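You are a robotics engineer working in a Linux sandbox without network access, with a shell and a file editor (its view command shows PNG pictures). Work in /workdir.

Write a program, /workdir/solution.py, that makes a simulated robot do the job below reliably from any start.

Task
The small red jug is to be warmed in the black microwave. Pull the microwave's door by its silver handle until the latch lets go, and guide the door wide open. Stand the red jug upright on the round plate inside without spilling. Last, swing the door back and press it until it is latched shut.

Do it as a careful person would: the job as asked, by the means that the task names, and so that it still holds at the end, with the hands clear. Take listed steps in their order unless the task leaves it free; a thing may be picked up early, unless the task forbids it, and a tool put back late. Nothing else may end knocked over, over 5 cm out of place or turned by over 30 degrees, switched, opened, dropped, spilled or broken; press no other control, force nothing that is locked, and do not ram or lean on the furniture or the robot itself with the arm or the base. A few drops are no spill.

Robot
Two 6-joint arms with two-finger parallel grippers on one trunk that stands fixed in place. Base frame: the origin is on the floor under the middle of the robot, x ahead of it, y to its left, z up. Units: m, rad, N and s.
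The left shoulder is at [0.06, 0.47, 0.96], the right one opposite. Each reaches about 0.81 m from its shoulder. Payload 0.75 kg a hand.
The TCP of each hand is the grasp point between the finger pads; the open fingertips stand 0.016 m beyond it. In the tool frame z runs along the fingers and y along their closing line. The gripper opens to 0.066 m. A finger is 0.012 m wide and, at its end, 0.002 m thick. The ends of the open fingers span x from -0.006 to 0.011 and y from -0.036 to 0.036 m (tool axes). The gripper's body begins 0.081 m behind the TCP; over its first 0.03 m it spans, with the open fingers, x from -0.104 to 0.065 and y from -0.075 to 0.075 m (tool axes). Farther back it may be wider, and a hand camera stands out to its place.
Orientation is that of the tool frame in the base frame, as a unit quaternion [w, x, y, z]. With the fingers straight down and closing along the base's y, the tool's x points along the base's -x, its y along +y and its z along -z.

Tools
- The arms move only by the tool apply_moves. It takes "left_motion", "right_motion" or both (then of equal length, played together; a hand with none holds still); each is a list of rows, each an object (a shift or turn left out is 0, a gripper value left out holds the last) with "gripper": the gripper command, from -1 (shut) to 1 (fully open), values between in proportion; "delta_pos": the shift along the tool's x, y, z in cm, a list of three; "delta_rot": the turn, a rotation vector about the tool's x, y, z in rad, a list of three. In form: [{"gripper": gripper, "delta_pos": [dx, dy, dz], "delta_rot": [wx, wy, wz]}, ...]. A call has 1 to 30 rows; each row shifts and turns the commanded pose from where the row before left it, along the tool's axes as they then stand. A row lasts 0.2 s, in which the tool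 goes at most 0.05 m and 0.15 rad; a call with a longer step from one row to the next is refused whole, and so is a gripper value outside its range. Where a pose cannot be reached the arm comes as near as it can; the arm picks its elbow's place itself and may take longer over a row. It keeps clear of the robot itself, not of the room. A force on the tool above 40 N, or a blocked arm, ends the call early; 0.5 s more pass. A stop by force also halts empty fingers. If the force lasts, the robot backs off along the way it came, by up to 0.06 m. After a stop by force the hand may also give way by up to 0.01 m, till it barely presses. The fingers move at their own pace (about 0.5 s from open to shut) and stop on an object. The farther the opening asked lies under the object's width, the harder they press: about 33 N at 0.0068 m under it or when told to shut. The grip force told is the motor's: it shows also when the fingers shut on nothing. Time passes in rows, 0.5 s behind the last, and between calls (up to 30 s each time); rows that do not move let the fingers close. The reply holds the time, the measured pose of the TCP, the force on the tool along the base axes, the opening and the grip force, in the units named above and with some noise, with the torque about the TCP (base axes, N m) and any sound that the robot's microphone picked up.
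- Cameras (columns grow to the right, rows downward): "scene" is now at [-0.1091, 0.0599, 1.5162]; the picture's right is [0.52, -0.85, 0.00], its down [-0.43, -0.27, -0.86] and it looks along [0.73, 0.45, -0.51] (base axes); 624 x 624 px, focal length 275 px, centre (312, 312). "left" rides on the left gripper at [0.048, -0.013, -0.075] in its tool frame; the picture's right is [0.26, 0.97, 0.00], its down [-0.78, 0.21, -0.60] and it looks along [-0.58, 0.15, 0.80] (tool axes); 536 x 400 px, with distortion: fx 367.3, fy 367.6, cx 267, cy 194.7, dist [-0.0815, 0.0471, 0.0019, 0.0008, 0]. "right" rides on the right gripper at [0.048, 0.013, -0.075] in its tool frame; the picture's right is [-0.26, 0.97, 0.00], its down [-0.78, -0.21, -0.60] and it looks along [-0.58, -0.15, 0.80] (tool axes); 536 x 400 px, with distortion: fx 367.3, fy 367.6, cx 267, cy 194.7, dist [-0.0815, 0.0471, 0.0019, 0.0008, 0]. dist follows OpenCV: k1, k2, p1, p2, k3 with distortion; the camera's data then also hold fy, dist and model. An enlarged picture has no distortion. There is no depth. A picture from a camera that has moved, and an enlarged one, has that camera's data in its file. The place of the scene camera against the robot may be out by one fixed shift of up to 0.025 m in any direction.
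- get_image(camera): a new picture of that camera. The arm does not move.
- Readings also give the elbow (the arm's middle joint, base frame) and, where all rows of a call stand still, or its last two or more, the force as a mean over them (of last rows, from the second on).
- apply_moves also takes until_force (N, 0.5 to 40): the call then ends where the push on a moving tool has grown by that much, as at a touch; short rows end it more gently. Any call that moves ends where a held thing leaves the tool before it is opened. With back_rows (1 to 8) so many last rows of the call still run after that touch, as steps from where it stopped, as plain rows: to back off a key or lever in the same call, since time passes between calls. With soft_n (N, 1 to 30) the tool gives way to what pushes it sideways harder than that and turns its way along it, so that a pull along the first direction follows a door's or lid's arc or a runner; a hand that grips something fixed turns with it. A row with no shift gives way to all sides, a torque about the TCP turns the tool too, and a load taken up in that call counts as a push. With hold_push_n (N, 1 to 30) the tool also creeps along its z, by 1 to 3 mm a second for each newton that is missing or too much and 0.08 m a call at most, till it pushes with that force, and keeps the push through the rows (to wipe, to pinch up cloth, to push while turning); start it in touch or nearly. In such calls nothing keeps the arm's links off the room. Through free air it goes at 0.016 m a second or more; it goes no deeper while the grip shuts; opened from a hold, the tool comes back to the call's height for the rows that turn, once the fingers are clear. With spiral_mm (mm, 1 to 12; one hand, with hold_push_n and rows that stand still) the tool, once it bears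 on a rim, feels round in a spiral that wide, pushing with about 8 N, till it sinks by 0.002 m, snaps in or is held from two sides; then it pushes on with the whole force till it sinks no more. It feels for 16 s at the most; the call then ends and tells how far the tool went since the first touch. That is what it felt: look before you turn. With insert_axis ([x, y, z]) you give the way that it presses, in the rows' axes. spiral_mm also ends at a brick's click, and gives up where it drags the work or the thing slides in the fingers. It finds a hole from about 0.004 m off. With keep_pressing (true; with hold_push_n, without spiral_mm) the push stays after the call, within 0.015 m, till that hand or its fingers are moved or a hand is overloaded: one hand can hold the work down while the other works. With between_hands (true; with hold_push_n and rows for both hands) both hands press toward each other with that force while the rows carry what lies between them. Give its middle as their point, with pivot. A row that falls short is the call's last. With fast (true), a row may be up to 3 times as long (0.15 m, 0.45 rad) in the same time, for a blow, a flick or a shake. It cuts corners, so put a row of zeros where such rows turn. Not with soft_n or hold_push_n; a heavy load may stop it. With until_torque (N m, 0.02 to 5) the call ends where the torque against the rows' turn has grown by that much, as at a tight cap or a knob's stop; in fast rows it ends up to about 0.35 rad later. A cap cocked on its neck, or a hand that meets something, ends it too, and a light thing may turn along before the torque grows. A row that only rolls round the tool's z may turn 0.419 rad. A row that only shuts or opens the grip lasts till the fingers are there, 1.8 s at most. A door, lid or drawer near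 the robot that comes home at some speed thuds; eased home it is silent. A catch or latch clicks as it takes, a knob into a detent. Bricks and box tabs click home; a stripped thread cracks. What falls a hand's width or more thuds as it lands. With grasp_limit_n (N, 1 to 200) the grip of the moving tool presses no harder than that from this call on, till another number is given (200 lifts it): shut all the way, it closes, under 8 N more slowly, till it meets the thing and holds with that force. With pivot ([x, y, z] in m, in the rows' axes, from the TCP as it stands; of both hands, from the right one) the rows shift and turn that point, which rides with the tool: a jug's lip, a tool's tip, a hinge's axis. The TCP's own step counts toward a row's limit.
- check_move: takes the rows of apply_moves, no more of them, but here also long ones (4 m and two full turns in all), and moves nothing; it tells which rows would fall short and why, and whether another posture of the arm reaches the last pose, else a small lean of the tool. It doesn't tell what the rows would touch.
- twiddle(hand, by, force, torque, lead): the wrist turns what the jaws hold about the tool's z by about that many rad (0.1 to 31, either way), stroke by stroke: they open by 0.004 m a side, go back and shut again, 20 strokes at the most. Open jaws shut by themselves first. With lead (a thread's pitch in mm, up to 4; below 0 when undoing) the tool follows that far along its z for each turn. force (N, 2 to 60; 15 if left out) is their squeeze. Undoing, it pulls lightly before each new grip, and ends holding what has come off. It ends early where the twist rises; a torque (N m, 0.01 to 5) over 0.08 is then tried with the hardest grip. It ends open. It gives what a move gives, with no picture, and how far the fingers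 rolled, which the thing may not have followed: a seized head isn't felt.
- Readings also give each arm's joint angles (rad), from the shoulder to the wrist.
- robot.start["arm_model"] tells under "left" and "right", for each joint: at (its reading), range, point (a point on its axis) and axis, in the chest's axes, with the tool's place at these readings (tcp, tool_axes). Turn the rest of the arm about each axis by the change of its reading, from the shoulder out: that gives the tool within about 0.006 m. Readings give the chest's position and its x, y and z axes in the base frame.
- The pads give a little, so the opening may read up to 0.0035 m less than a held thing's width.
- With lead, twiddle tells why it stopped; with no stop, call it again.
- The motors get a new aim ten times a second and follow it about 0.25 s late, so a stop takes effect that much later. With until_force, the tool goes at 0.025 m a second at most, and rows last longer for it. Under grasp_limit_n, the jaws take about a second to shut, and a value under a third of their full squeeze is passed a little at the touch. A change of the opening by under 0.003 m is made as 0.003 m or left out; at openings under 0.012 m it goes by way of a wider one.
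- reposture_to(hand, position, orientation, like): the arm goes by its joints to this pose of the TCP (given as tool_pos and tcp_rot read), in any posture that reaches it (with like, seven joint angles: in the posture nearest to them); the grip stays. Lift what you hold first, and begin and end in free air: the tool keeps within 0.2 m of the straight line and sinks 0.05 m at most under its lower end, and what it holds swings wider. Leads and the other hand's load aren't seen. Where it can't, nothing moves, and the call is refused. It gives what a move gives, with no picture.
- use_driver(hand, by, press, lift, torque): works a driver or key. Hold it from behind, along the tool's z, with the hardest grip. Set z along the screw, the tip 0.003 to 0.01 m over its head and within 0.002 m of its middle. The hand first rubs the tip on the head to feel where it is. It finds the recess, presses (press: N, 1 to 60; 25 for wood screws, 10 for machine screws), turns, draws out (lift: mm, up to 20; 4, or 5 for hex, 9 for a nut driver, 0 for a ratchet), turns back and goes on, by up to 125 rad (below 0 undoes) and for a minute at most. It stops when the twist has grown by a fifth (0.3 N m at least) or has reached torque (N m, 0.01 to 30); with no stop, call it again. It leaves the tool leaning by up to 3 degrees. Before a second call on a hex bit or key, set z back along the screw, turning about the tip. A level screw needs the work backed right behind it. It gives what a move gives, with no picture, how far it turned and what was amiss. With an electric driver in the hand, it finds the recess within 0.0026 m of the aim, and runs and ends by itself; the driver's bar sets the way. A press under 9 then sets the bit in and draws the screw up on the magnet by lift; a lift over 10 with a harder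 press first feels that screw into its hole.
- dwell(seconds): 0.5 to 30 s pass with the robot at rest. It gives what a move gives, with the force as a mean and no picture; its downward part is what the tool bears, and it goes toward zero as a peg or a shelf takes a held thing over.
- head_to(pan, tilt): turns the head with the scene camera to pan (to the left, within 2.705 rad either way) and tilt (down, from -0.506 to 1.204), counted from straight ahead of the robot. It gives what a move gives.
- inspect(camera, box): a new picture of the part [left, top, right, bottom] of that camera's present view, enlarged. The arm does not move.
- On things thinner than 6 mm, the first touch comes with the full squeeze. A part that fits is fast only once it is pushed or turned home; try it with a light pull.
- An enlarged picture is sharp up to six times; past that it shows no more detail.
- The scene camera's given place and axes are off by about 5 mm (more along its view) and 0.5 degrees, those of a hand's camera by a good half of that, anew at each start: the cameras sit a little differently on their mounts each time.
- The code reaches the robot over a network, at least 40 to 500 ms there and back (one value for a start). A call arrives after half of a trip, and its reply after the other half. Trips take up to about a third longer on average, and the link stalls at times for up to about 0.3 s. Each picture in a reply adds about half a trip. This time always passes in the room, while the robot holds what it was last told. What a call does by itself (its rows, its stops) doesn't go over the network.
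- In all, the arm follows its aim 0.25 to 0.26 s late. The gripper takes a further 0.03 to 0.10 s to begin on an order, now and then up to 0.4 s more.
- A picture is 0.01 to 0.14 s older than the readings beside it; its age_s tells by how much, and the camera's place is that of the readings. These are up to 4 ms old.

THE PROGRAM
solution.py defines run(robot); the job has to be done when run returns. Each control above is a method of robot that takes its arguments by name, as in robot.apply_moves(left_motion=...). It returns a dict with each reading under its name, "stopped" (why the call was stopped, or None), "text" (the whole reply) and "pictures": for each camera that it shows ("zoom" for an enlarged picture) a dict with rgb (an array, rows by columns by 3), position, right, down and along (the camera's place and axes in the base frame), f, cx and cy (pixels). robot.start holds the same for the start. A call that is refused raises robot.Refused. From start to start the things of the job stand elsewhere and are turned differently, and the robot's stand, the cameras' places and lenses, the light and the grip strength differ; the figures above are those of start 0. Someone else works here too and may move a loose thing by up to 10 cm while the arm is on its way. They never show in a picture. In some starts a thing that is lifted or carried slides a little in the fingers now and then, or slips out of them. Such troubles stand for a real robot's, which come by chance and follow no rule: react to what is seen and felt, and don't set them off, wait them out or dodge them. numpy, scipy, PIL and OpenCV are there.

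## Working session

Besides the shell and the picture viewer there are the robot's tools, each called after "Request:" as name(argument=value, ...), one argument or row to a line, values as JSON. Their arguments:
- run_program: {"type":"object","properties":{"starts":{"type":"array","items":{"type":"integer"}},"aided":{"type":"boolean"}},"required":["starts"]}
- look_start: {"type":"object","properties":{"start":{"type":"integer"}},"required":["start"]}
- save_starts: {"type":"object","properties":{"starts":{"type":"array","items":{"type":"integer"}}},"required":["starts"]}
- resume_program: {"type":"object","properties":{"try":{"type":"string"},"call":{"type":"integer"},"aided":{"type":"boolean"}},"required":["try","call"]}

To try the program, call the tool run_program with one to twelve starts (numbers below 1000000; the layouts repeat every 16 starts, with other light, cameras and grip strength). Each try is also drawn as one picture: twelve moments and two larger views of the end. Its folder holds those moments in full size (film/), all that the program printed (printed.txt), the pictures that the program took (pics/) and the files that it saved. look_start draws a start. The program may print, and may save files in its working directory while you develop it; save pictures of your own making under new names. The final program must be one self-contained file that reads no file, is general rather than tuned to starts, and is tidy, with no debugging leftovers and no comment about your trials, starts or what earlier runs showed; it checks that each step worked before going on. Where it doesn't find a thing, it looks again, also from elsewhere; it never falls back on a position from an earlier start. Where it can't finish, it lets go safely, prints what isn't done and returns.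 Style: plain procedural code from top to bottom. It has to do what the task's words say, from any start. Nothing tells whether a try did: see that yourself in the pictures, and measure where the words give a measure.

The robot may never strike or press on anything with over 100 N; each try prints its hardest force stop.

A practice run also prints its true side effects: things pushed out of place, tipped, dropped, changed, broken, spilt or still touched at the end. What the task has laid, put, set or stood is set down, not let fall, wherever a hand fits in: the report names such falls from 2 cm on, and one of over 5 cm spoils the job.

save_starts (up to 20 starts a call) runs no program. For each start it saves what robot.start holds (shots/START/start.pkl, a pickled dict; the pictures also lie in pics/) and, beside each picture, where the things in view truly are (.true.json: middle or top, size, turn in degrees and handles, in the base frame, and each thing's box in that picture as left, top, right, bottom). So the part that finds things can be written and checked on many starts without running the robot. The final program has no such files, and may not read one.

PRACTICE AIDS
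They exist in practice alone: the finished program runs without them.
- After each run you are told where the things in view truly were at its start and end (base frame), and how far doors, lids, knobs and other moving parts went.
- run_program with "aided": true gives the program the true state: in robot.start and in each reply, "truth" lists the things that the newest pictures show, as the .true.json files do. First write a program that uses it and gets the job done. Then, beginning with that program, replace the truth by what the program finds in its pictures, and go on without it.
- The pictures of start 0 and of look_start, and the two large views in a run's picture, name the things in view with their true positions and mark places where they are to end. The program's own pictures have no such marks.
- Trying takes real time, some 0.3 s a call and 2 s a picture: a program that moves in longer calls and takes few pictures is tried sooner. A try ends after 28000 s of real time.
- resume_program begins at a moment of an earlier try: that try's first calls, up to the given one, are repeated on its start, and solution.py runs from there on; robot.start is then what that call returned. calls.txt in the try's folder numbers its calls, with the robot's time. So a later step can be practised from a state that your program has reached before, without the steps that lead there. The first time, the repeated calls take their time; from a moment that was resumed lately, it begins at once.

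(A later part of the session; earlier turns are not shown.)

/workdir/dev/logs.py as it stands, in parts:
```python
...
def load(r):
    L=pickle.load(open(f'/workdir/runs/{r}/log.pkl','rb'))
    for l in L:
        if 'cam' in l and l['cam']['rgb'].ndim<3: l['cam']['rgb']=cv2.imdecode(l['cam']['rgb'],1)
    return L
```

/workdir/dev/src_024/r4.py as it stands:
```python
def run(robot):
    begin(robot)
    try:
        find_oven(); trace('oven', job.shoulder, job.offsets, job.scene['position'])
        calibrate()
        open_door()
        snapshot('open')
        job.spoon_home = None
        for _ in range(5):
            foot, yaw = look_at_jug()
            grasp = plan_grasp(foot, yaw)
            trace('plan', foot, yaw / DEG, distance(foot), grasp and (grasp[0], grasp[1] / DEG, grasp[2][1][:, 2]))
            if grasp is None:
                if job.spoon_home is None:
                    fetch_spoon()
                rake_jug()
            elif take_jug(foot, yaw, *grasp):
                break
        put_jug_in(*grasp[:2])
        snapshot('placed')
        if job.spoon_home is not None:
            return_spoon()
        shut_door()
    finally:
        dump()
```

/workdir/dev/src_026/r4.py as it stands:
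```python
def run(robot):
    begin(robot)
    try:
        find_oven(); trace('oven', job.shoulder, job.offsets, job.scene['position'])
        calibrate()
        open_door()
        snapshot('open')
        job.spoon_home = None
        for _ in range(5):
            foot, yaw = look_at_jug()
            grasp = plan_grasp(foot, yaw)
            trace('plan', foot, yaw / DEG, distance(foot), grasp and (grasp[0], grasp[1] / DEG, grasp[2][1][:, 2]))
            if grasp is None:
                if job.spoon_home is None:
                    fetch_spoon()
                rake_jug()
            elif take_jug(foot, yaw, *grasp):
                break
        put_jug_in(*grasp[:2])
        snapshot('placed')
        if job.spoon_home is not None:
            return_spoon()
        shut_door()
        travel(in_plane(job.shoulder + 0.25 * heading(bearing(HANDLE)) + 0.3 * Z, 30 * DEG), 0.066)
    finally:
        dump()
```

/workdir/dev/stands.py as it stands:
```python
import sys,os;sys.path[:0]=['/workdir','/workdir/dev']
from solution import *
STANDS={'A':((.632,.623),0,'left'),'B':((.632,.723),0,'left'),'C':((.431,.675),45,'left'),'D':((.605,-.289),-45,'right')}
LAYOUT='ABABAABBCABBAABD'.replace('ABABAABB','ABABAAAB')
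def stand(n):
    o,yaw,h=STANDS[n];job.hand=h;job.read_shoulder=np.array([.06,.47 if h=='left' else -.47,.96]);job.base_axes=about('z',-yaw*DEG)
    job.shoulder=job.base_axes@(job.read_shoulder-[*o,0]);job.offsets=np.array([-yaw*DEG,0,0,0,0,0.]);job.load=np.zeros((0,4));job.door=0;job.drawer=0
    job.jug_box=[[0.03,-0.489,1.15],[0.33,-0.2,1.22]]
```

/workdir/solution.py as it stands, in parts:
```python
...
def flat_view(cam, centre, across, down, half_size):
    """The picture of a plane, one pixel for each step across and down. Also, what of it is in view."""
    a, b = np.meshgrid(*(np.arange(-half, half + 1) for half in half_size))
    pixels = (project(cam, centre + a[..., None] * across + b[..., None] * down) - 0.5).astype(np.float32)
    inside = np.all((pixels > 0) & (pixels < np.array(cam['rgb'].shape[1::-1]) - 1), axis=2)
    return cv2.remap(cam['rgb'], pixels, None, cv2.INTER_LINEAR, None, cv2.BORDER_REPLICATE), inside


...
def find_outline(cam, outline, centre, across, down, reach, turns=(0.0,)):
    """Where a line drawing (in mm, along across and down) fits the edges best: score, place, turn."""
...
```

```bash
cd /workdir/dev/src; cat k_spoon.py m_run.py x_log.py r4.py
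```

```text
# ---------------------------------------------------------------- a spoon from the drawer

SPOON_LENGTH, SPOON_WIDTH, DRAWER_FLOOR = 0.194, (0.004, 0.016), 0.695
# Its outline from above, in mm from its middle. A lying spoon is given by the place of its handle's end and its yaw.
SPOON = np.array([[-97, 6.5], *[[66 - 31 * np.cos(a), 19.5 * np.sin(a)] for a in np.linspace(0.13, 6.15, 19)],
                  [-97, -6.5], [-97, 6.5]])


def spoon_pose(spoon, pitch=71 * DEG):
    """The hand on a lying spoon, from above."""
    return backed((spoon[0] + 0.074 * heading(spoon[1]), facing(spoon[1], pitch)), FINGERTIP)


def lane_pose(x, z, pitch):
    """The hand in line with the spoon's own place, by its fingertips; x goes along with the drawer."""
    tips = np.array([x - job.drawer, job.spoon_home[0][1], z])
    yaw = bearing(tips) if abs(bearing(tips)) < 5 * DEG else 0.0
    return backed((tips, facing(yaw, pitch * DEG)), FINGERTIP)


def find_spoon(guess):
    """Look for a spoon near the guess with the hand's camera, from one place after another; None if there is none."""
    end, yaw = guess
    along, across = heading(yaw), heading(yaw + np.pi / 2)
    for height, aside in ((0.13, 0.0), (0.11, 0.03), (0.11, -0.03)):
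        place = end + 0.08 * along + aside * across - height * facing(yaw, 73 * DEG)[:, 2] + 0.03 * Z
        travel((place, facing(yaw, 108 * DEG)), 0.066)
        cam = hand_picture()
        score, middle, turn = find_outline(cam, SPOON, end + SPOON_LENGTH / 2 * along + 0.003 * Z, along, across,
                                           (25, 30), np.arange(-9, 9.1, 1.5) * DEG)
        found = middle - SPOON_LENGTH / 2 * heading(yaw + turn) - 0.003 * Z, yaw + turn
        trace('spoon', score, found[0], found[1] / DEG, cam=cam)
        if score > 0.4:
            return found
    return None


def lean_spoon(spoon):
    """Take the lying spoon and lean it on the drawer's front, handle up. False if it was missed or lost."""
    pose = spoon_pose(spoon)
    travel(moved(pose, 0.17 * Z), 0.03)
    reach(moved(pose, 0.03 * Z), moved(pose, 0.012 * Z))
    touch_down(pose, 0.006)
    way = [lane_pose(*stop) for stop in ((0.06, 0.745, 80), (0.045, 0.79, 100), (0.015, 0.822, 115),
                                         (-0.0126, 0.82, 128), (-0.015, 0.798, 130))]
    if shut_on(*SPOON_WIDTH) and carry(way, 0.012):
        settle()
    leaning = holds(*SPOON_WIDTH)
    trace('leaning', width(), true_pose()[0] - way[-1][0], cam=hand_picture())
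    rest = let_go(0.03)
    glide(moved(rest, 0.05 * Z), lane_pose(0.0, 0.9, 110))
    return leaning


def take_spoon_end():
    """Take the leaning spoon by the end of its handle, in line with the fingers, and lift it out."""
    glide(lane_pose(-0.006, 0.912, 90), lane_pose(-0.016, 0.867, 53), opening=0.034)
    settle(0.003)
    reach(lane_pose(-0.046, 0.842, 53), pace=0.008)
    trace('at end', true_pose()[0] - lane_pose(-0.046, 0.842, 53)[0], cam=hand_picture())
    if shut_on(*SPOON_WIDTH):
        hold([backed(true_pose(), -far)[0] for far in (0.05, 0.09, 0.13, 0.16)], [0.01, 0.012, 0.02, 0.025])
    else:
        grip(0.034)
    carry([lane_pose(-0.036, 0.89, 53), lane_pose(0.004, 1.04, 50)], 0.015)
    trace('armed', width(), cam=hand_picture())
    return holds(*SPOON_WIDTH)


def lay_spoon():
    """Stand the held spoon on its bowl in its own place and lower its handle. False if it was lost."""
    def leaning(rise):
        pitch = np.interp(rise, [0, 10, 20, 56], [100, 99, 90, 54])
        end = np.array([0.203 - 0.0003 * rise, 0, DRAWER_FLOOR + 0.002]) - 0.183 * facing(0.0, rise * DEG)[:, 2]
        return backed(lane_pose(end[0], end[2], pitch), -0.011)

    travel(backed(leaning(56), 0.17))
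    if carry([backed(leaning(56), 0.03)], 0.015) and carry([leaning(rise) for rise in range(56, 4, -5)], 0.01):
        touch_down(leaning(2), 0.006)
    laid = holds(*SPOON_WIDTH)
    trace('laid', width(), true_pose()[0] - leaning(2)[0], cam=hand_picture())
    rest = let_go(0.03)
    glide(moved(rest, 0.03 * Z), lane_pose(0.03, 0.89, 95))
    return laid


def fetch_spoon():
    """Take a spoon from the drawer, so that it sticks out from the fingers."""
    if job.spoon_home is None:
        open_drawer()
        job.spoon_home = spoon = find_spoon((np.array([-job.drawer, -0.27, DRAWER_FLOOR]), 0.0))
        require(spoon, 'no spoon was found')
        snapshot('drawer')
    else:
        spoon = tidy_spoon()
    for _ in range(5):
        if lean_spoon(spoon) and take_spoon_end():
            snapshot('armed')
            return
        spoon = tidy_spoon()
    require(False, "the spoon couldn't be picked up")


def tidy_spoon():
    """See that the spoon lies in its own place."""
    hold([], [])
    spoon = find_spoon(job.spoon_home)
    if not spoon:
        snapshot('lost')
        withdraw()
        trace('lost', cam=oven_zoom(np.array([-0.15, -0.25, DRAWER_FLOOR]), 90))
        trace('lost', cam=oven_zoom(np.array([0.1, -0.25, OVEN_TOP]), 110))
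    require(spoon, "the spoon wasn't found again")
    return spoon


# ---------------------------------------------------------------- drawing the jug within reach

# The spoon slants down from the fingers. The crook between its stem and its bowl lies CROOK beyond the TCP.
RAKE_PITCH, RAKE_HEIGHT, CROOK = 13 * DEG, 0.053, 0.107


def rake_pose(angle, far, lift):
    """The hand with the spoon's crook at that bearing and distance."""
    place = job.shoulder * [1, 1, 0] + (far - CROOK) * heading(angle)
    return in_plane(place + (OVEN_TOP + RAKE_HEIGHT + lift) * Z, RAKE_PITCH)


def plan_stroke(foot, yaws):
    """Poses that slide the spoon in beside the jug, sweep it inward with the jug in its crook and draw it out."""
    far, angle, strokes = distance(foot), bearing(foot), []
    wrist_height = rake_pose(0, 0.6, 0.002)[0][2] + HAND * np.sin(RAKE_PITCH) - job.shoulder[2]
    longest = np.sqrt((LONGEST - 0.002) ** 2 - wrist_height ** 2) + HAND * np.cos(RAKE_PITCH) + CROOK
    first = min(far + 0.006, longest)
    wait = 2.5 * max(far + 0.006 - first, 0.0)
    for side in (1, -1):
        for last in np.arange(0.66, min(first, far) - 0.015, 0.005):
            swept = (wait + 1.75 * (first - last)) / ((first + last) / 2)
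            end = job.shoulder + last * heading(angle + side * swept)
            if end[0] > 0.075 and -0.44 < end[1] < -0.06:
                handle = max(-side * 0.066 * np.sin(yaw - angle) for yaw in yaws)
                strokes.append((last, handle, side, swept))
                break
    require(strokes, 'there is no room to draw the jug nearer')
    last, handle, side, swept = min(strokes)
    lane = angle - side * (max(handle, JUG_RADIUS) + 0.042) / far
    touch = angle - side * 0.03 / far
    turns = np.linspace(wait / far, swept, 8)
    clear = touch + side * (swept - 0.06 / last)
    trace('stroke', far, first, last, side, swept / DEG, handle)
    return ([rake_pose(lane, min(first, far) - 0.16, 0.07), rake_pose(lane, first - 0.05, 0.01), rake_pose(lane, first, 0.002)],
            [rake_pose(touch, first, 0.0)]
            + [rake_pose(touch + side * turn, r, 0) for turn, r in zip(turns, np.linspace(first, last, 8))],
            [rake_pose(clear, last + 0.015, 0.004), rake_pose(clear, last - 0.01, 0.11), rake_pose(clear, last - 0.1, 0.11)])


def rake_jug():
    """Draw the jug nearer, stroke by stroke, for as long as the spoon stays in the hand."""
    for _ in range(7):
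        cam, foot = find_jug()
        if distance(foot) < 0.69 or not holds(*SPOON_WIDTH):
            return
        yaws = np.arange(0, 360, 6) * DEG
        scores = handle_scores(cam, foot, yaws)
        way_in, sweep, way_back = plan_stroke(foot, yaws[scores > scores.max() - 0.15])
        travel(way_in[0])
        settle(0.003)
        if holds(*SPOON_WIDTH) and jug_ahead(foot, 0.012)[1] is not None:
            if glide(*way_in[1:], pace=0.015):
                settle(0.002)
                trace('lane', width(), true_pose()[0] - way_in[-1][0], cam=oven_zoom(foot, 60))
                swept = carry(sweep, 0.008)
                trace('swept', width(), true_pose()[0] - sweep[-1][0], cam=oven_zoom(foot, 100))
                carry(way_back if swept else [moved(backed(pose_of(job.q), 0.05), 0.02 * Z), way_back[-1]], 0.015)
            else:
                carry(way_in[::-1], 0.015)


def bring_jug_nearer():
    fetch_spoon()
    try:
        rake_jug()
    finally:
        snapshot('raked')
        if holds(*SPOON_WIDTH):
            lay_spoon()
        snapshot('laid')


# ---------------------------------------------------------------- the job

def load_jug():
    for attempt in range(9):
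        foot, yaw = look_at_jug()
        hook, likeness = plan_hook(foot, yaw), 0.65 - 0.02 * attempt
        turn = None if hook else plan_turn(foot, yaw)
        trace('plan', foot, yaw / DEG, distance(foot), hook and hook[1][:, 2], turn and (turn[0][1][:, 2], turn[1][0], turn[1][1][:, 2]))
        if hook:
            if grip_jug(foot, yaw, hook, likeness) and put_jug_in(hook):
                snapshot('placed')
                return
        elif turn:
            if grip_jug(foot, yaw, turn[0], likeness):
                turn_jug(*turn)
                snapshot('turned')
        else:
            bring_jug_nearer()
    require(False, "the jug couldn't be picked up")


def withdraw():
    travel(in_plane(job.shoulder + 0.25 * heading(bearing(HANDLE)) + 0.3 * Z, 30 * DEG), 0.066)


def done(what, step, *values):
    """Do a step of the job, or tell why it isn't done."""
    try:
        step(*values)
    except (RuntimeError, job.robot.Refused) as trouble:
        print(f'Not done: {what} ({trouble}).')
        trace('FAILED', what, trouble)
        return False
    return True


def do_job(robot):
    job.robot, job.reply, job.heard = robot, robot.start, ''
    job.door, job.drawer, job.spoon_home, job.load = 0.0, 0.0, None, np.zeros((0, 4))
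    job.jug_box = [[0.0, -0.489, OVEN_TOP], [0.36, 0.0, OVEN_TOP + JUG_HEIGHT]]
    if not done('the whole job', find_oven):
        return
    trace('oven', job.shoulder, job.offsets, job.scene['position'])
    if done('the whole job', calibrate) and done('the whole job', open_door):
        snapshot('open')
        finish()
    done('drawing the hand back', withdraw)


def finish():
    loaded = done('standing the jug on the plate and latching the door', load_jug)
    if job.spoon_home:
        done('putting the spoon back', tidy_spoon)
    if job.drawer > 0.003:
        done('shutting the drawer', shut_drawer)
    if loaded:
        done('latching the door', shut_door)


import pickle, base64, zlib
np.set_printoptions(precision=4, suppress=True, linewidth=250)
LOG = []
def trace(tag, *shown, **more):
    LOG.append(dict(tag=tag, shown=shown, clock=job.reply.get('clock'), truth=job.reply.get('truth'), **more))
    open('trace.txt', 'a').write(' '.join(['%.0f' % job.reply.get('clock', 0), tag] + [('%.4g' % s if isinstance(s, float) else str(s)) for s in shown]) + '\n')
def snapshot(tag):
    state = {k: v for k, v in vars(job).items() if k not in ('robot', 'reply')}
    state['scene'] = {**job.scene, 'rgb': np.zeros((624, 624, 0))}
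    pickle.dump(state, open('state_%s.pkl' % tag, 'wb'))
    trace('snapshot ' + tag)
def dump():
    for l in LOG:
        if 'cam' in l: l['cam'] = {**l['cam'], 'rgb': cv2.imencode('.jpg', l['cam']['rgb'], [1, 97])[1]}
    pickle.dump(LOG, open('log.pkl', 'wb'))
def begin(robot):
    job.robot, job.reply, job.heard = robot, robot.start, ''
    job.door, job.drawer, job.spoon_home, job.load = 0.0, 0.0, None, np.zeros((0, 4))
    job.jug_box = [[0.0, -0.489, OVEN_TOP], [0.36, 0.0, 1.22]]
def record():
    q = read_joints()
    LOG.append(dict(tag='move', clock=job.reply.get('clock'), w=width(), text=job.reply['text'][:300], goal=job.q - job.offsets, qm=q, qc=joints_for(job.aim, q, job.read_shoulder, True), F=job.reply[job.hand + '_ft_force'], M=job.reply.get(job.hand + '_moment'), shoulder=job.read_shoulder))
def width():
    return job.reply[job.hand + '_width'], job.reply[job.hand + '_grip_force']
def run(robot):
    try:
        do_job(robot)
    finally:
        dump()
```

```bash
cd /workdir/dev; cat logs.py show.py; grep -n "armed\|ahead\|lane\|swept\|laid\|stroke" ../runs/037_start73/trace.txt | cut -c1-150; cat t23.py
```

```text
import pickle,cv2
def load(r):
    L=pickle.load(open(f'/workdir/runs/{r}/log.pkl','rb'))
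    for l in L:
        if 'cam' in l and l['cam']['rgb'].ndim<3: l['cam']['rgb']=cv2.imdecode(l['cam']['rgb'],1)
    return L
# show.py RUN cols size tag[,tag..] [from:to] -> m.png
import sys,pickle,cv2,numpy as np
from logs import load
L=[]
for r in sys.argv[1].split(','): L+=load(r)
cols,size=int(sys.argv[2]),int(sys.argv[3]);tags=sys.argv[4].split(',')
P=[l for l in L if l['tag'] in tags and 'cam' in l]
if len(sys.argv)>5: P=P[slice(*[int(x) if x else None for x in sys.argv[5].split(':')])]
T=[]
for l in P:
    im=l['cam']['rgb'];t=np.zeros((size,size,3),np.uint8);h=int(size*im.shape[0]/im.shape[1]);t[:h]=cv2.resize(im,(size,h),interpolation=cv2.INTER_AREA)
    cv2.putText(t,'%s %.0f'%(l['tag'],l['clock']),(4,16),0,.5,(255,255,0),1);T.append(t)
while len(T)%cols: T.append(T[0]*0)
cv2.imwrite('/workdir/m.png',np.vstack([np.hstack(T[k:k+cols]) for k in range(0,len(T),cols)])[...,::-1])
23:75 ahead [-0.0004 -0.0014  0.    ]
43:141 armed (0.0128, 25.9)
44:141 snapshot armed
46:141 stroke 0.826 0.8294 0.665 1 22.55 0.05147
48:146 ahead [-0.0008 -0.0014  0.    ]
50:157 lane (0.0125, 26.1) [ 0.0011 -0.0008 -0.0023]
51:175 swept (0.0125, 26.5) [ 0.0023 -0.0016 -0.0035]
53:182 stroke 0.826 0.8294 0.665 1 22.55 0.05147
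55:186 ahead None
58:190 stroke 0.826 0.8294 0.665 1 22.55 0.05147
60:194 ahead None
63:197 stroke 0.826 0.8294 0.665 1 22.55 0.05147
65:201 ahead None
68:205 stroke 0.826 0.8294 0.665 1 22.55 0.05147
70:209 ahead None
73:213 stroke 0.826 0.8294 0.665 1 22.55 0.05147
75:216 ahead None
78:220 stroke 0.826 0.8294 0.665 1 22.55 0.05147
80:223 ahead None
87:244 laid (0.0127, 26.2) [ 0.01   -0.0018  0.0017]
88:250 snapshot laid
90:254 ahead [-0.0004 -0.0014  0.    ]
# offline dry run of everything after the door is open; prints clearances along all paths:  t23.py A x y yaw
from stands import *
import solution as S, mock, pickle, time, inspect
np.set_printoptions(precision=3,suppress=True,linewidth=200)
n=sys.argv[1];stand(n);job.trim=np.zeros((2,6));job.spoon_home=None
job.robot=mock.Mock(S);job.heard=''
job.q=solve(in_plane(job.shoulder+.4*heading(bearing(HANDLE)-.1)+.35*Z,30*DEG));job.robot.q[job.hand]=job.q-job.offsets;job.robot.pose[job.hand]=pose_of(job.q-job.offsets,job.read_shoulder);job.reply=job.robot.reply()
S.trace=lambda tag,*a,**k:print('  ',tag,*[x for x in a]) if tag in('stroke','plan','FAILED','no line') else None
S.start_afresh();job.swing=S.plan_swing();job.door=job.swing[0]
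S.record=S.snapshot=lambda *a:None
S.friction_lead=lambda q:0
S.hand_picture=lambda:None;S.oven_zoom=lambda *a:None
S.find_pull=lambda:np.array([-0.084-(0 if job.drawer<.01 else job.drawer),-0.233,0.745])
S.find_outline=lambda cam,o,c,*a:(1,c+([0,.02,0] if c[2]<.8 else 0),0)
S.touch_down=lambda pose,a:S.glide(pose)
S.holds=lambda *a:a[0]>0;S.jug_likeness=lambda *a:1;S.jug_ahead=lambda f,l:(None,f)
foot=[np.array([float(sys.argv[2]),float(sys.argv[3]),1.15])];YAW=float(sys.argv[4])*DEG
def fj():
    job.jug_box=[foot[0]-[.07,.07,0],foot[0]+[.07,.07,.065]];return None,foot[0]
S.find_jug=fj;S.handle_scores=lambda c,f,y:.5*np.cos(y-YAW)
old=S.follow
def follow(path,pace=.03,opening=None,**k):
    st=[f for f in inspect.stack()[1:] if f.function not in('glide','travel','carry','reach','<genexpr>','<lambda>')][0]
    d=job.drawer;job.drawer=-1 if pose_of(path[-1])[0][2]<.84 or pose_of(path[0])[0][2]<.84 else d
    c=[clearance(q,.02) for q in path];job.drawer=d;P=np.array(path)
    if len(path)>2: print('%-12s n=%3d clear %.3f (%.2f) wrist %5.2f..%5.2f roll %.2f span %.3f end'%(st.function,len(path),min(c),np.argmin(c)/len(c),P[:,4].min(),P[:,4].max(),abs(P[:,3]).max(),max(span(pose_of(q)) for q in path)),pose_of(path[-1])[0])
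    if st.function=='rake_jug' and 'way_back' in st.code_context[0]: foot[0]=np.array([.09,-.2,1.15])
    if st.function in('shut_door','shut_drawer'): job.heard='click'
    return old(path,pace,opening,**k)
S.follow=follow
S.finish();S.withdraw();print(job.robot.t,job.robot.calls)
```

```bash
cd /workdir/dev; python3 show.py 037_start64,037_start65,037_start68,037_start69,037_start73,037_start74,037_start75,037_start76 4 400 armed
```

```text
(no output)
```

View /workdir/m.png

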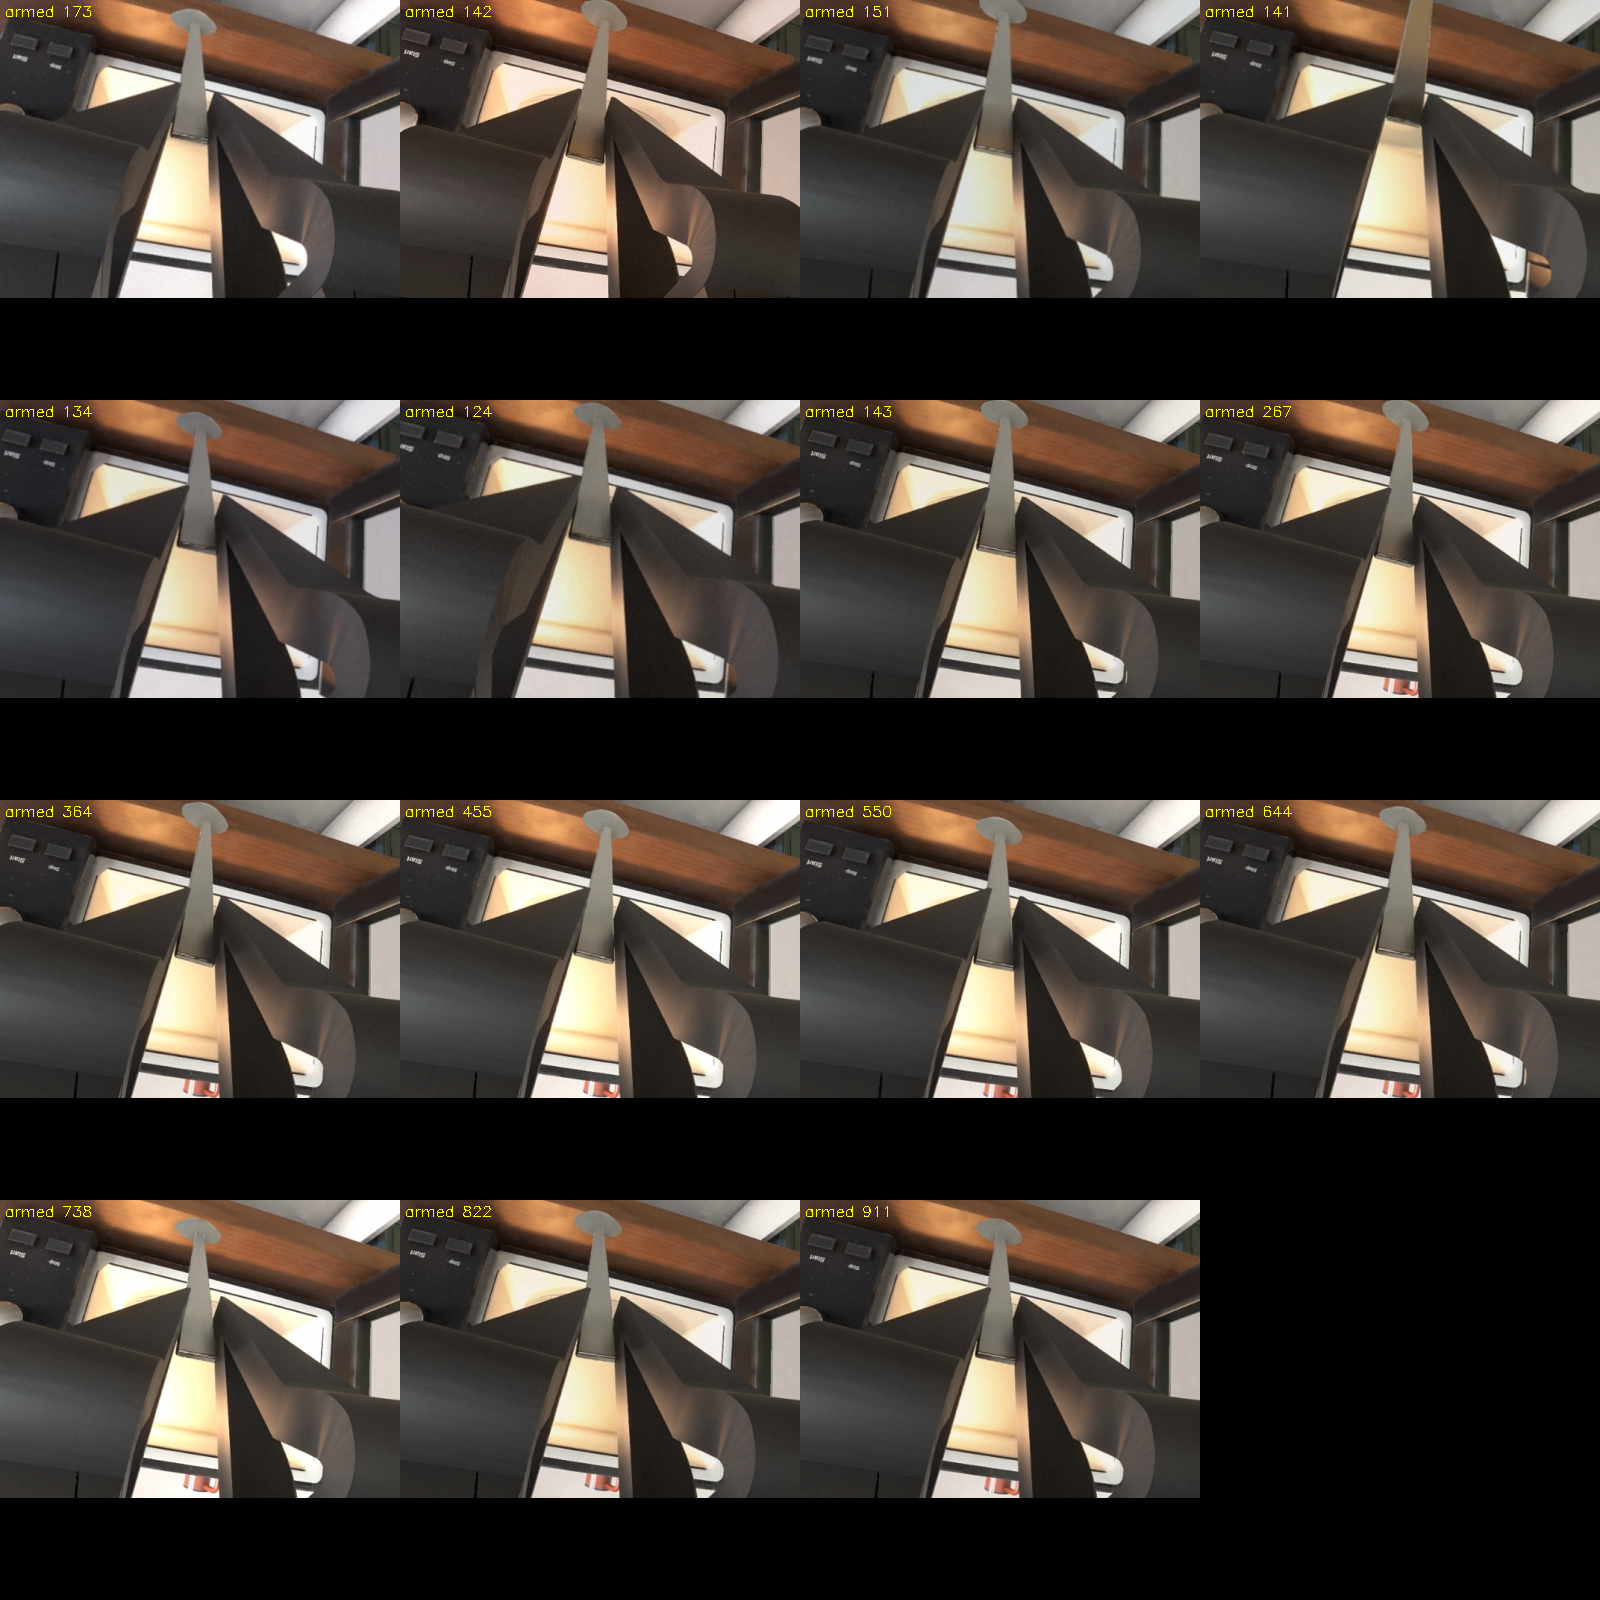

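```bash
cd /workdir/dev; cat > t34.py <<'E'
from logs import load
import numpy as np
for r in '64 65 68 69 73 74 75 76'.split():
    L=load('037_start'+r);on=False;W=[]
    for l in L:
        if l['tag']=='at end': on=True;W=[]
        if on and l['tag']=='move': W.append(round(l['w'][0]*1e4))
        if l['tag']=='laid': on=False;print(r,' '.join(map(str,W[:45])))
E
python3 t34.py
```

```text
64 122 122 122 122 122 122 122 122 122 122 122 122 122 112 112 109 109 109 109
65 111 114 111 114 114 111 111 111 111 111 111 99 99 99 99 99 99
69 120 120 120 120 120 120 120 120 120 120 120 120 120 120 120 120 120 120 120 120 120 120 123 112 112 115 115 115
73 122 128 127 127 126 126 125 125 125 125 125 125 125 125 125 125 125 125 125 125 125 125 125 125 125 125 125 125 125 125 125 125 125 127 127 127
74 120 120 120 120 120 120 120 120 120 120 120 120 120 111 108 108 108 108 108
75 120 120 120 120 120 120 120 120 120 120 120 120 108 108 108 108 108 108
76 122 122 122 122 122 122 122 122 122 122 122 122 122 122 122 122 122 122 122 122 112 109 109 109 109 115
76 106 106 106 106 106 106 106 106 106 106 102 102 102 102 102 102 102 90 90 90 90 90 90
76 112 112 112 112 112 112 112 112 112 112 112 112 109 106 106 106 106 109
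76 115 115 115 115 115 115 115 115 115 115 115 115 115 115 115 115 115 102 102 102 102 102 102
76 102 102 102 102 102 102 102 102 102 102 102 102 102 86 86 86 86 86 86
76 118 118 118 118 118 118 118 118 118 118 118 118 118 118 109 106 106 106 112
76 118 112 112 112 112 112 112 112 112 112 112 109 106 106 106 109 109
76 112 112 112 112 112 112 112 112 112 112 112 112 112 112 106 106 106 106 112
76 115 112 112 112 112 112 112 112 112 112 112 112 109 106 106 106 106 106
```

```bash
cd /workdir; ./b.sh r4.py; cd dev; cat > t35.py <<'E'
import sys;sys.path.insert(0,'..')
from solution import *
from logs import load
T=[]
BOWL=np.array([[-4,-22],[-2,-8],*[[-19.5*np.sin(a),-9*np.cos(a)] for a in np.linspace(.2,2*np.pi-.2,16)],[2,-8],[4,-22]])
for r in '64 65 68 69 73 74 75 76'.split():
    st=pickle.load(open(f'../runs/037_start{r}/state_open.pkl','rb'))
    for l in load('037_start'+r):
        if l['tag'] in('armed','tips','at end') and 'cam' in l:
            cam={**st['lens'],'rgb':l['cam']['rgb']}
            c=np.array([.012,0,.149]);d=np.array([.987,0,.16])
            s,p,t=find_outline(cam,BOWL,c,Y,d,(12,16))
            print(r,l['tag'],'%.2f'%s,(1000*(p-c)).round(1))
            if l['tag']=='armed':
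                pic=flat_view(cam,c,.0005*Y,.0005*d,(100,100))[0].copy()
                o=BOWL*2+100+np.array([(p-c)@Y,(p-c)@d])*2000
                cv2.polylines(pic,[np.rint(o).astype(np.int32)],False,(0,255,0));T.append(pic)
while len(T)%8:T.append(T[0]*0)
cv2.imwrite('../m.png',np.vstack([np.hstack(T[k:k+8]) for k in range(0,len(T),8)])[...,::-1])
E
python3 t35.py | awk '{printf "%s | ", $0} NR%3==0{print ""}'
```

```text
64 tips 0.18 [-1.5 11.6 -0.2] | 64 at end 0.11 [-6.3  4.  -1. ] | 64 armed 0.47 [-9.5 -0.  -1.5] | 
65 tips -0.00 [0. 0. 0.] | 65 at end 0.12 [-9.1 -4.  -1.5] | 65 armed 0.42 [-1.3  5.6 -0.2] | 
68 tips -0.00 [0. 0. 0.] | 69 tips 0.13 [-1.6  3.9 -0.3] | 69 at end 0.14 [-2.1  9.3 -0.3] | 
69 armed 0.35 [1.8 1.5 0.3] | 73 tips 0.12 [-5.8  4.2 -0.9] | 73 at end -0.00 [0. 0. 0.] | 
73 armed 0.16 [-0.5  0.8 -0.1] | 74 tips 0.12 [-2.6 11.2 -0.4] | 74 at end -0.00 [0. 0. 0.] | 
74 armed 0.46 [-11.9   0.8  -1.9] | 75 tips -0.00 [0. 0. 0.] | 75 at end 0.02 [1.9 9.6 0.3] | 
75 armed 0.48 [-9.1  1.  -1.5] | 76 tips -0.00 [0. 0. 0.] | 76 at end 0.12 [-5.8  3.8 -0.9] | 
76 armed 0.48 [-2.   0.9 -0.3] | 76 at end 0.13 [-8.1 -7.8 -1.3] | 76 armed 0.38 [-2.5  3.  -0.4] | 
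76 at end 0.13 [-8.4 -7.7 -1.4] | 76 armed 0.42 [-3.4  2.3 -0.6] | 76 at end 0.12 [-8.8 -6.4 -1.4] | 
76 armed 0.52 [-7.9  4.1 -1.3] | 76 at end 0.13 [-10.9  -2.7  -1.8] | 76 armed 0.49 [-14.5  -0.5  -2.4] | 
76 at end 0.13 [-8.  -5.7 -1.3] | 76 armed 0.54 [-6.4  0.6 -1. ] | 76 at end 0.13 [-7.4 -2.7 -1.2] | 
76 armed 0.50 [-14.    0.6  -2.3] | 76 at end -0.00 [0. 0. 0.] | 76 armed 0.50 [-10.   -2.6  -1.6] | 
76 at end -0.00 [0. 0. 0.] | 76 armed 0.49 [-14.7   1.1  -2.4] | 
```

View /workdir/m.png

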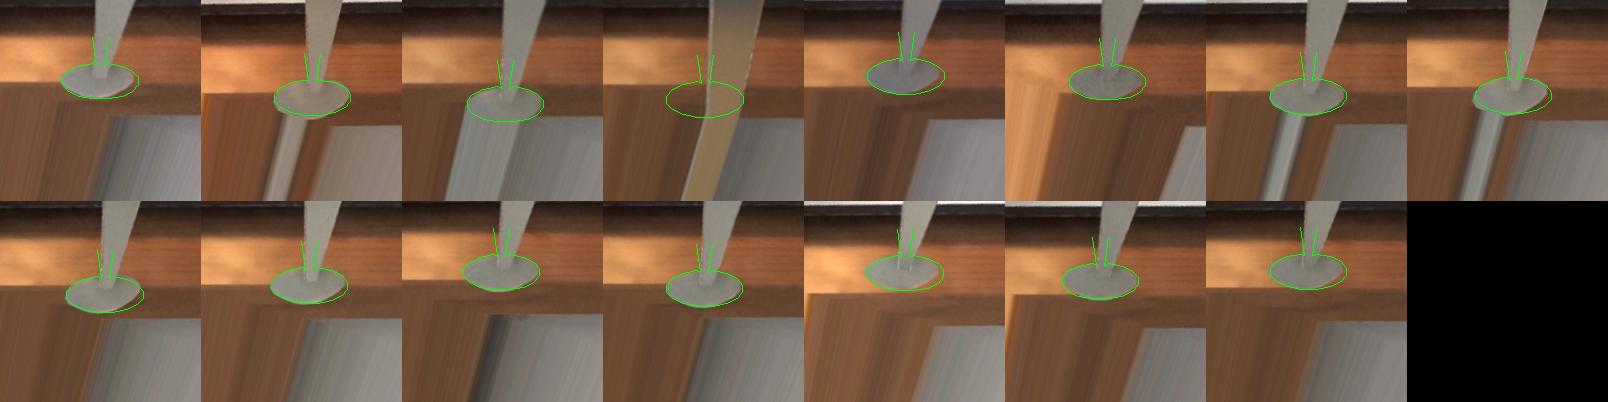

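```bash
cd /workdir/dev; sed -i 's/^BOWL=.*/BOWL=np.array([[18.5*np.sin(a),8.5*np.cos(a)] for a in np.linspace(0,2*np.pi,19)])/; s/c=np.array(\[.012,0,.149\])/c=np.array([.007,0,.149])/; s/(12,16))/(10,15))/' t35.py; python3 t35.py | awk '{printf "%s %s %s | ", $1,$2,($2=="at"?$4:$3)} NR%10==0{print ""}'; echo; grep -n "pull\|slid\|cut\|FAILED" ../runs/037_start67/trace.txt | cut -c1-170 | head -30
```

```text
64 tips -0.01 | 64 at -0.01 | 64 armed 0.67 | 65 tips -0.01 | 65 at 0.16 | 65 armed 0.38 | 68 tips -0.01 | 69 tips 0.17 | 69 at 0.18 | 69 armed 0.40 | 
73 tips 0.16 | 73 at -0.01 | 73 armed -0.01 | 74 tips -0.01 | 74 at 0.15 | 74 armed 0.64 | 75 tips -0.01 | 75 at -0.01 | 75 armed 0.65 | 76 tips -0.01 | 
76 at 0.16 | 76 armed 0.58 | 76 at 0.18 | 76 armed 0.38 | 76 at 0.18 | 76 armed 0.47 | 76 at 0.16 | 76 armed 0.59 | 76 at 0.17 | 76 armed 0.64 | 
76 at 0.18 | 76 armed 0.64 | 76 at -0.01 | 76 armed 0.71 | 76 at -0.01 | 76 armed 0.68 | 76 at -0.01 | 76 armed 0.68 | 
19:59 pulled 10.1 (0.0115, 33.2)  [16.4, -7.8, 3.2]
26:84 pull 0.50584656 [-0.3394  1.1377]
29:102 on pull (0.0073, 33.0) [ 0.0012 -0.0011  0.0018]
30:104 cut stopped in row 3 (left hand): the force on the tool passed its limit at 40 N (the readings are from after the stop); the commanded pose is now the measured one
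32:106 cut stopped in row 3 (left hand): the force on the tool passed its limit at 40 N (the readings are from after the stop); the commanded pose is now the measured one
34:107 slid 0.02657 (0.0073, 33.0) [1.6, -0.8, 8.4] 
35:113 pull -1 [0. 0.]
36:119 pull 0.49936128 [-0.4214  1.3472]
39:134 on pull (0.007, 32.9) [ 0.002  -0.001   0.0012]
40:135 cut stopped in row 3 (left hand): the force on the tool passed its limit at 40 N (the readings are from after the stop); the commanded pose is now the measured one
42:138 cut stopped in row 3 (left hand): the force on the tool passed its limit at 40 N (the readings are from after the stop); the commanded pose is now the measured one
44:139 slid 0.05416 (0.007, 33.7) [0.7, -1.1, 9.3] 
45:145 pull 0.22024424 [13.7962  1.3409]
46:151 pull 0.49650702 [-1.1344  1.6452]
49:163 on pull (0.0067, 33.3) [ 0.0026 -0.0001 -0.    ]
50:164 cut stopped in row 3 (left hand): the force on the tool passed its limit at 40 N (the readings are from after the stop); the commanded pose is now the measured one
52:167 cut stopped in row 3 (left hand): the force on the tool passed its limit at 40 N (the readings are from after the stop); the commanded pose is now the measured one
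54:168 slid 0.0818 (0.007, 33.0) [-2.7, -0.6, 12.8] 
55:174 pull 0.23486648 [21.9423  2.3031]
56:179 pull 0.49816543 [-1.1027  2.4243]
59:190 on pull (0.007, 33.5) [ 0.0017 -0.0001  0.0007]
60:191 cut stopped in row 3 (left hand): the force on the tool passed its limit at 40 N (the readings are from after the stop); the commanded pose is now the measured one
62:194 cut stopped in row 3 (left hand): the force on the tool passed its limit at 40 N (the readings are from after the stop); the commanded pose is now the measured one
64:195 slid 0.1103 (0.007, 32.8) [-2.3, -1.8, 10.9] 
65:201 FAILED standing the jug on the plate and latching the door the drawer didn't open
66:201 pull 0.48692614 [-0.349   1.6953]
70:215 cut stopped in row 1 (left hand): the force on the tool passed its limit at 40 N (the readings are from after the stop); the commanded pose is now the measured one
```

```bash
cd /workdir/dev; cat > t36.py <<'E'
from logs import load
import numpy as np,sys
sys.path.insert(0,'..')
np.set_printoptions(precision=3,suppress=True,linewidth=200)
for r in '64 65 66 67 69 70 71 73 74 75 76'.split():
    L=load('037_start'+r);on=False
    for l in L:
        if l['tag']=='on pull': on=True;print(r,'on pull',l['shown'][0],1000*l['shown'][1],'F before',last['F'])
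        if on and l['tag']=='cut': print('   cut',l['shown'][0])
        if l['tag']=='slid': on=False;print('   slid',l['shown'])
        if l['tag']=='move': last=l
E
python3 t36.py; grep -n "slid\|snapshot open" ../runs/037_start67/trace.txt | head -3; sed -n 1,200p ../runs/037_start67/calls.txt | sed -n 38,52p | cut -c1-200
```

```text
64 on pull (0.0077, 32.8) [0.364 0.191 2.385] F before [9.4, -1.3, -5.4]
   slid (np.float64(0.23962631165804743), (0.0077, 32.8), [18.4, -2.9, -24.0], '')
65 on pull (0.0072, 33.0) [1.723 1.663 0.462] F before [-8.4, -1.0, 8.8]
   slid (np.float64(0.22827715745120242), (0.0075, 32.8), [27.7, 1.1, -26.4], '')
66 on pull (0.0073, 30.5) [ 2.355 -0.628  1.581] F before [-4.2, 0.9, 9.2]
   slid (np.float64(0.2343868827929323), (0.0077, 30.3), [21.3, -10.4, -28.5], '')
67 on pull (0.0073, 33.0) [ 1.196 -1.097  1.777] F before [5.7, -2.0, 5.3]
   cut stopped in row 3 (left hand): the force on the tool passed its limit at 40 N (the readings are from after the stop); the commanded pose is now the measured one
   cut stopped in row 3 (left hand): the force on the tool passed its limit at 40 N (the readings are from after the stop); the commanded pose is now the measured one
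   slid (np.float64(0.026572461959758223), (0.0073, 33.0), [1.6, -0.8, 8.4], '')
67 on pull (0.007, 32.9) [ 1.96  -0.979  1.215] F before [4.3, -0.2, 5.3]
   cut stopped in row 3 (left hand): the force on the tool passed its limit at 40 N (the readings are from after the stop); the commanded pose is now the measured one
   cut stopped in row 3 (left hand): the force on the tool passed its limit at 40 N (the readings are from after the stop); the commanded pose is now the measured one
   slid (np.float64(0.05416370242315581), (0.007, 33.7), [0.7, -1.1, 9.3], '')
67 on pull (0.0067, 33.3) [ 2.574 -0.101 -0.042] F before [-5.5, -1.5, 11.6]
   cut stopped in row 3 (left hand): the force on the tool passed its limit at 40 N (the readings are from after the stop); the commanded pose is now the measured one
   cut stopped in row 3 (left hand): the force on the tool passed its limit at 40 N (the readings are from after the stop); the commanded pose is now the measured one
   slid (np.float64(0.08180001496317875), (0.007, 33.0), [-2.7, -0.6, 12.8], '')
67 on pull (0.007, 33.5) [ 1.709 -0.092  0.723] F before [-6.3, 0.1, 9.5]
   cut stopped in row 3 (left hand): the force on the tool passed its limit at 40 N (the readings are from after the stop); the commanded pose is now the measured one
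   cut stopped in row 3 (left hand): the force on the tool passed its limit at 40 N (the readings are from after the stop); the commanded pose is now the measured one
   slid (np.float64(0.11034463999238132), (0.007, 32.8), [-2.3, -1.8, 10.9], '')
69 on pull (0.0067, 26.4) [ 1.101  0.292 -0.581] F before [-9.2, 2.1, 7.5]
   slid (np.float64(0.23529342082176047), (0.0076, 27.6), [16.4, -0.1, -15.8], '')
70 on pull (0.0072, 31.1) [ 2.084 -0.283  0.781] F before [-9.3, 2.1, 8.1]
   slid (np.float64(0.2344864426931062), (0.0077, 30.9), [24.3, -0.8, -20.2], '')
71 on pull (0.0075, 32.7) [-0.242 -0.762  1.224] F before [1.8, 1.2, 3.9]
   slid (np.float64(0.23572163481430342), (0.0075, 32.6), [18.5, -3.6, -18.5], '')
73 on pull (0.0071, 26.3) [ 0.74  -0.532  0.973] F before [11.2, 0.1, 0.8]
   slid (np.float64(0.23457521140351484), (0.0074, 26.1), [16.5, -5.8, -3.4], '')
74 on pull (0.0072, 33.4) [0.69  1.033 0.666] F before [-11.8, 0.6, 9.4]
   slid (np.float64(0.23449519456694579), (0.0075, 32.7), [18.7, 1.0, -19.3], '')
75 on pull (0.0068, 29.1) [0.837 0.65  0.325] F before [11.3, -1.9, -4.8]
   slid (np.float64(0.22880633074708873), (0.0076, 29.1), [21.2, -5.7, -11.8], '')
76 on pull (0.0067, 33.1) [ 0.903 -0.231 -0.134] F before [0.0, 2.5, 3.8]
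   slid (np.float64(0.23197267110438213), (0.0074, 33.2), [20.3, -1.3, -16.5], '')
21:74 snapshot open
34:107 slid 0.02657 (0.0073, 33.0) [1.6, -0.8, 8.4] 
44:139 slid 0.05416 (0.007, 33.7) [0.7, -1.1, 9.3] 
38 81.3 s apply_moves
39 83.7 s apply_moves
40 84.0 s get_image
41 84.6 s inspect
42 90.0 s apply_moves
43 92.2 s apply_moves
44 93.5 s apply_moves
45 94.5 s apply_moves
46 95.8 s apply_moves
47 98.0 s apply_moves
48 99.4 s apply_moves
49 101.0 s apply_moves
50 102.2 s apply_moves
51 103.6 s apply_moves
52 104.6 s reposture_to
```

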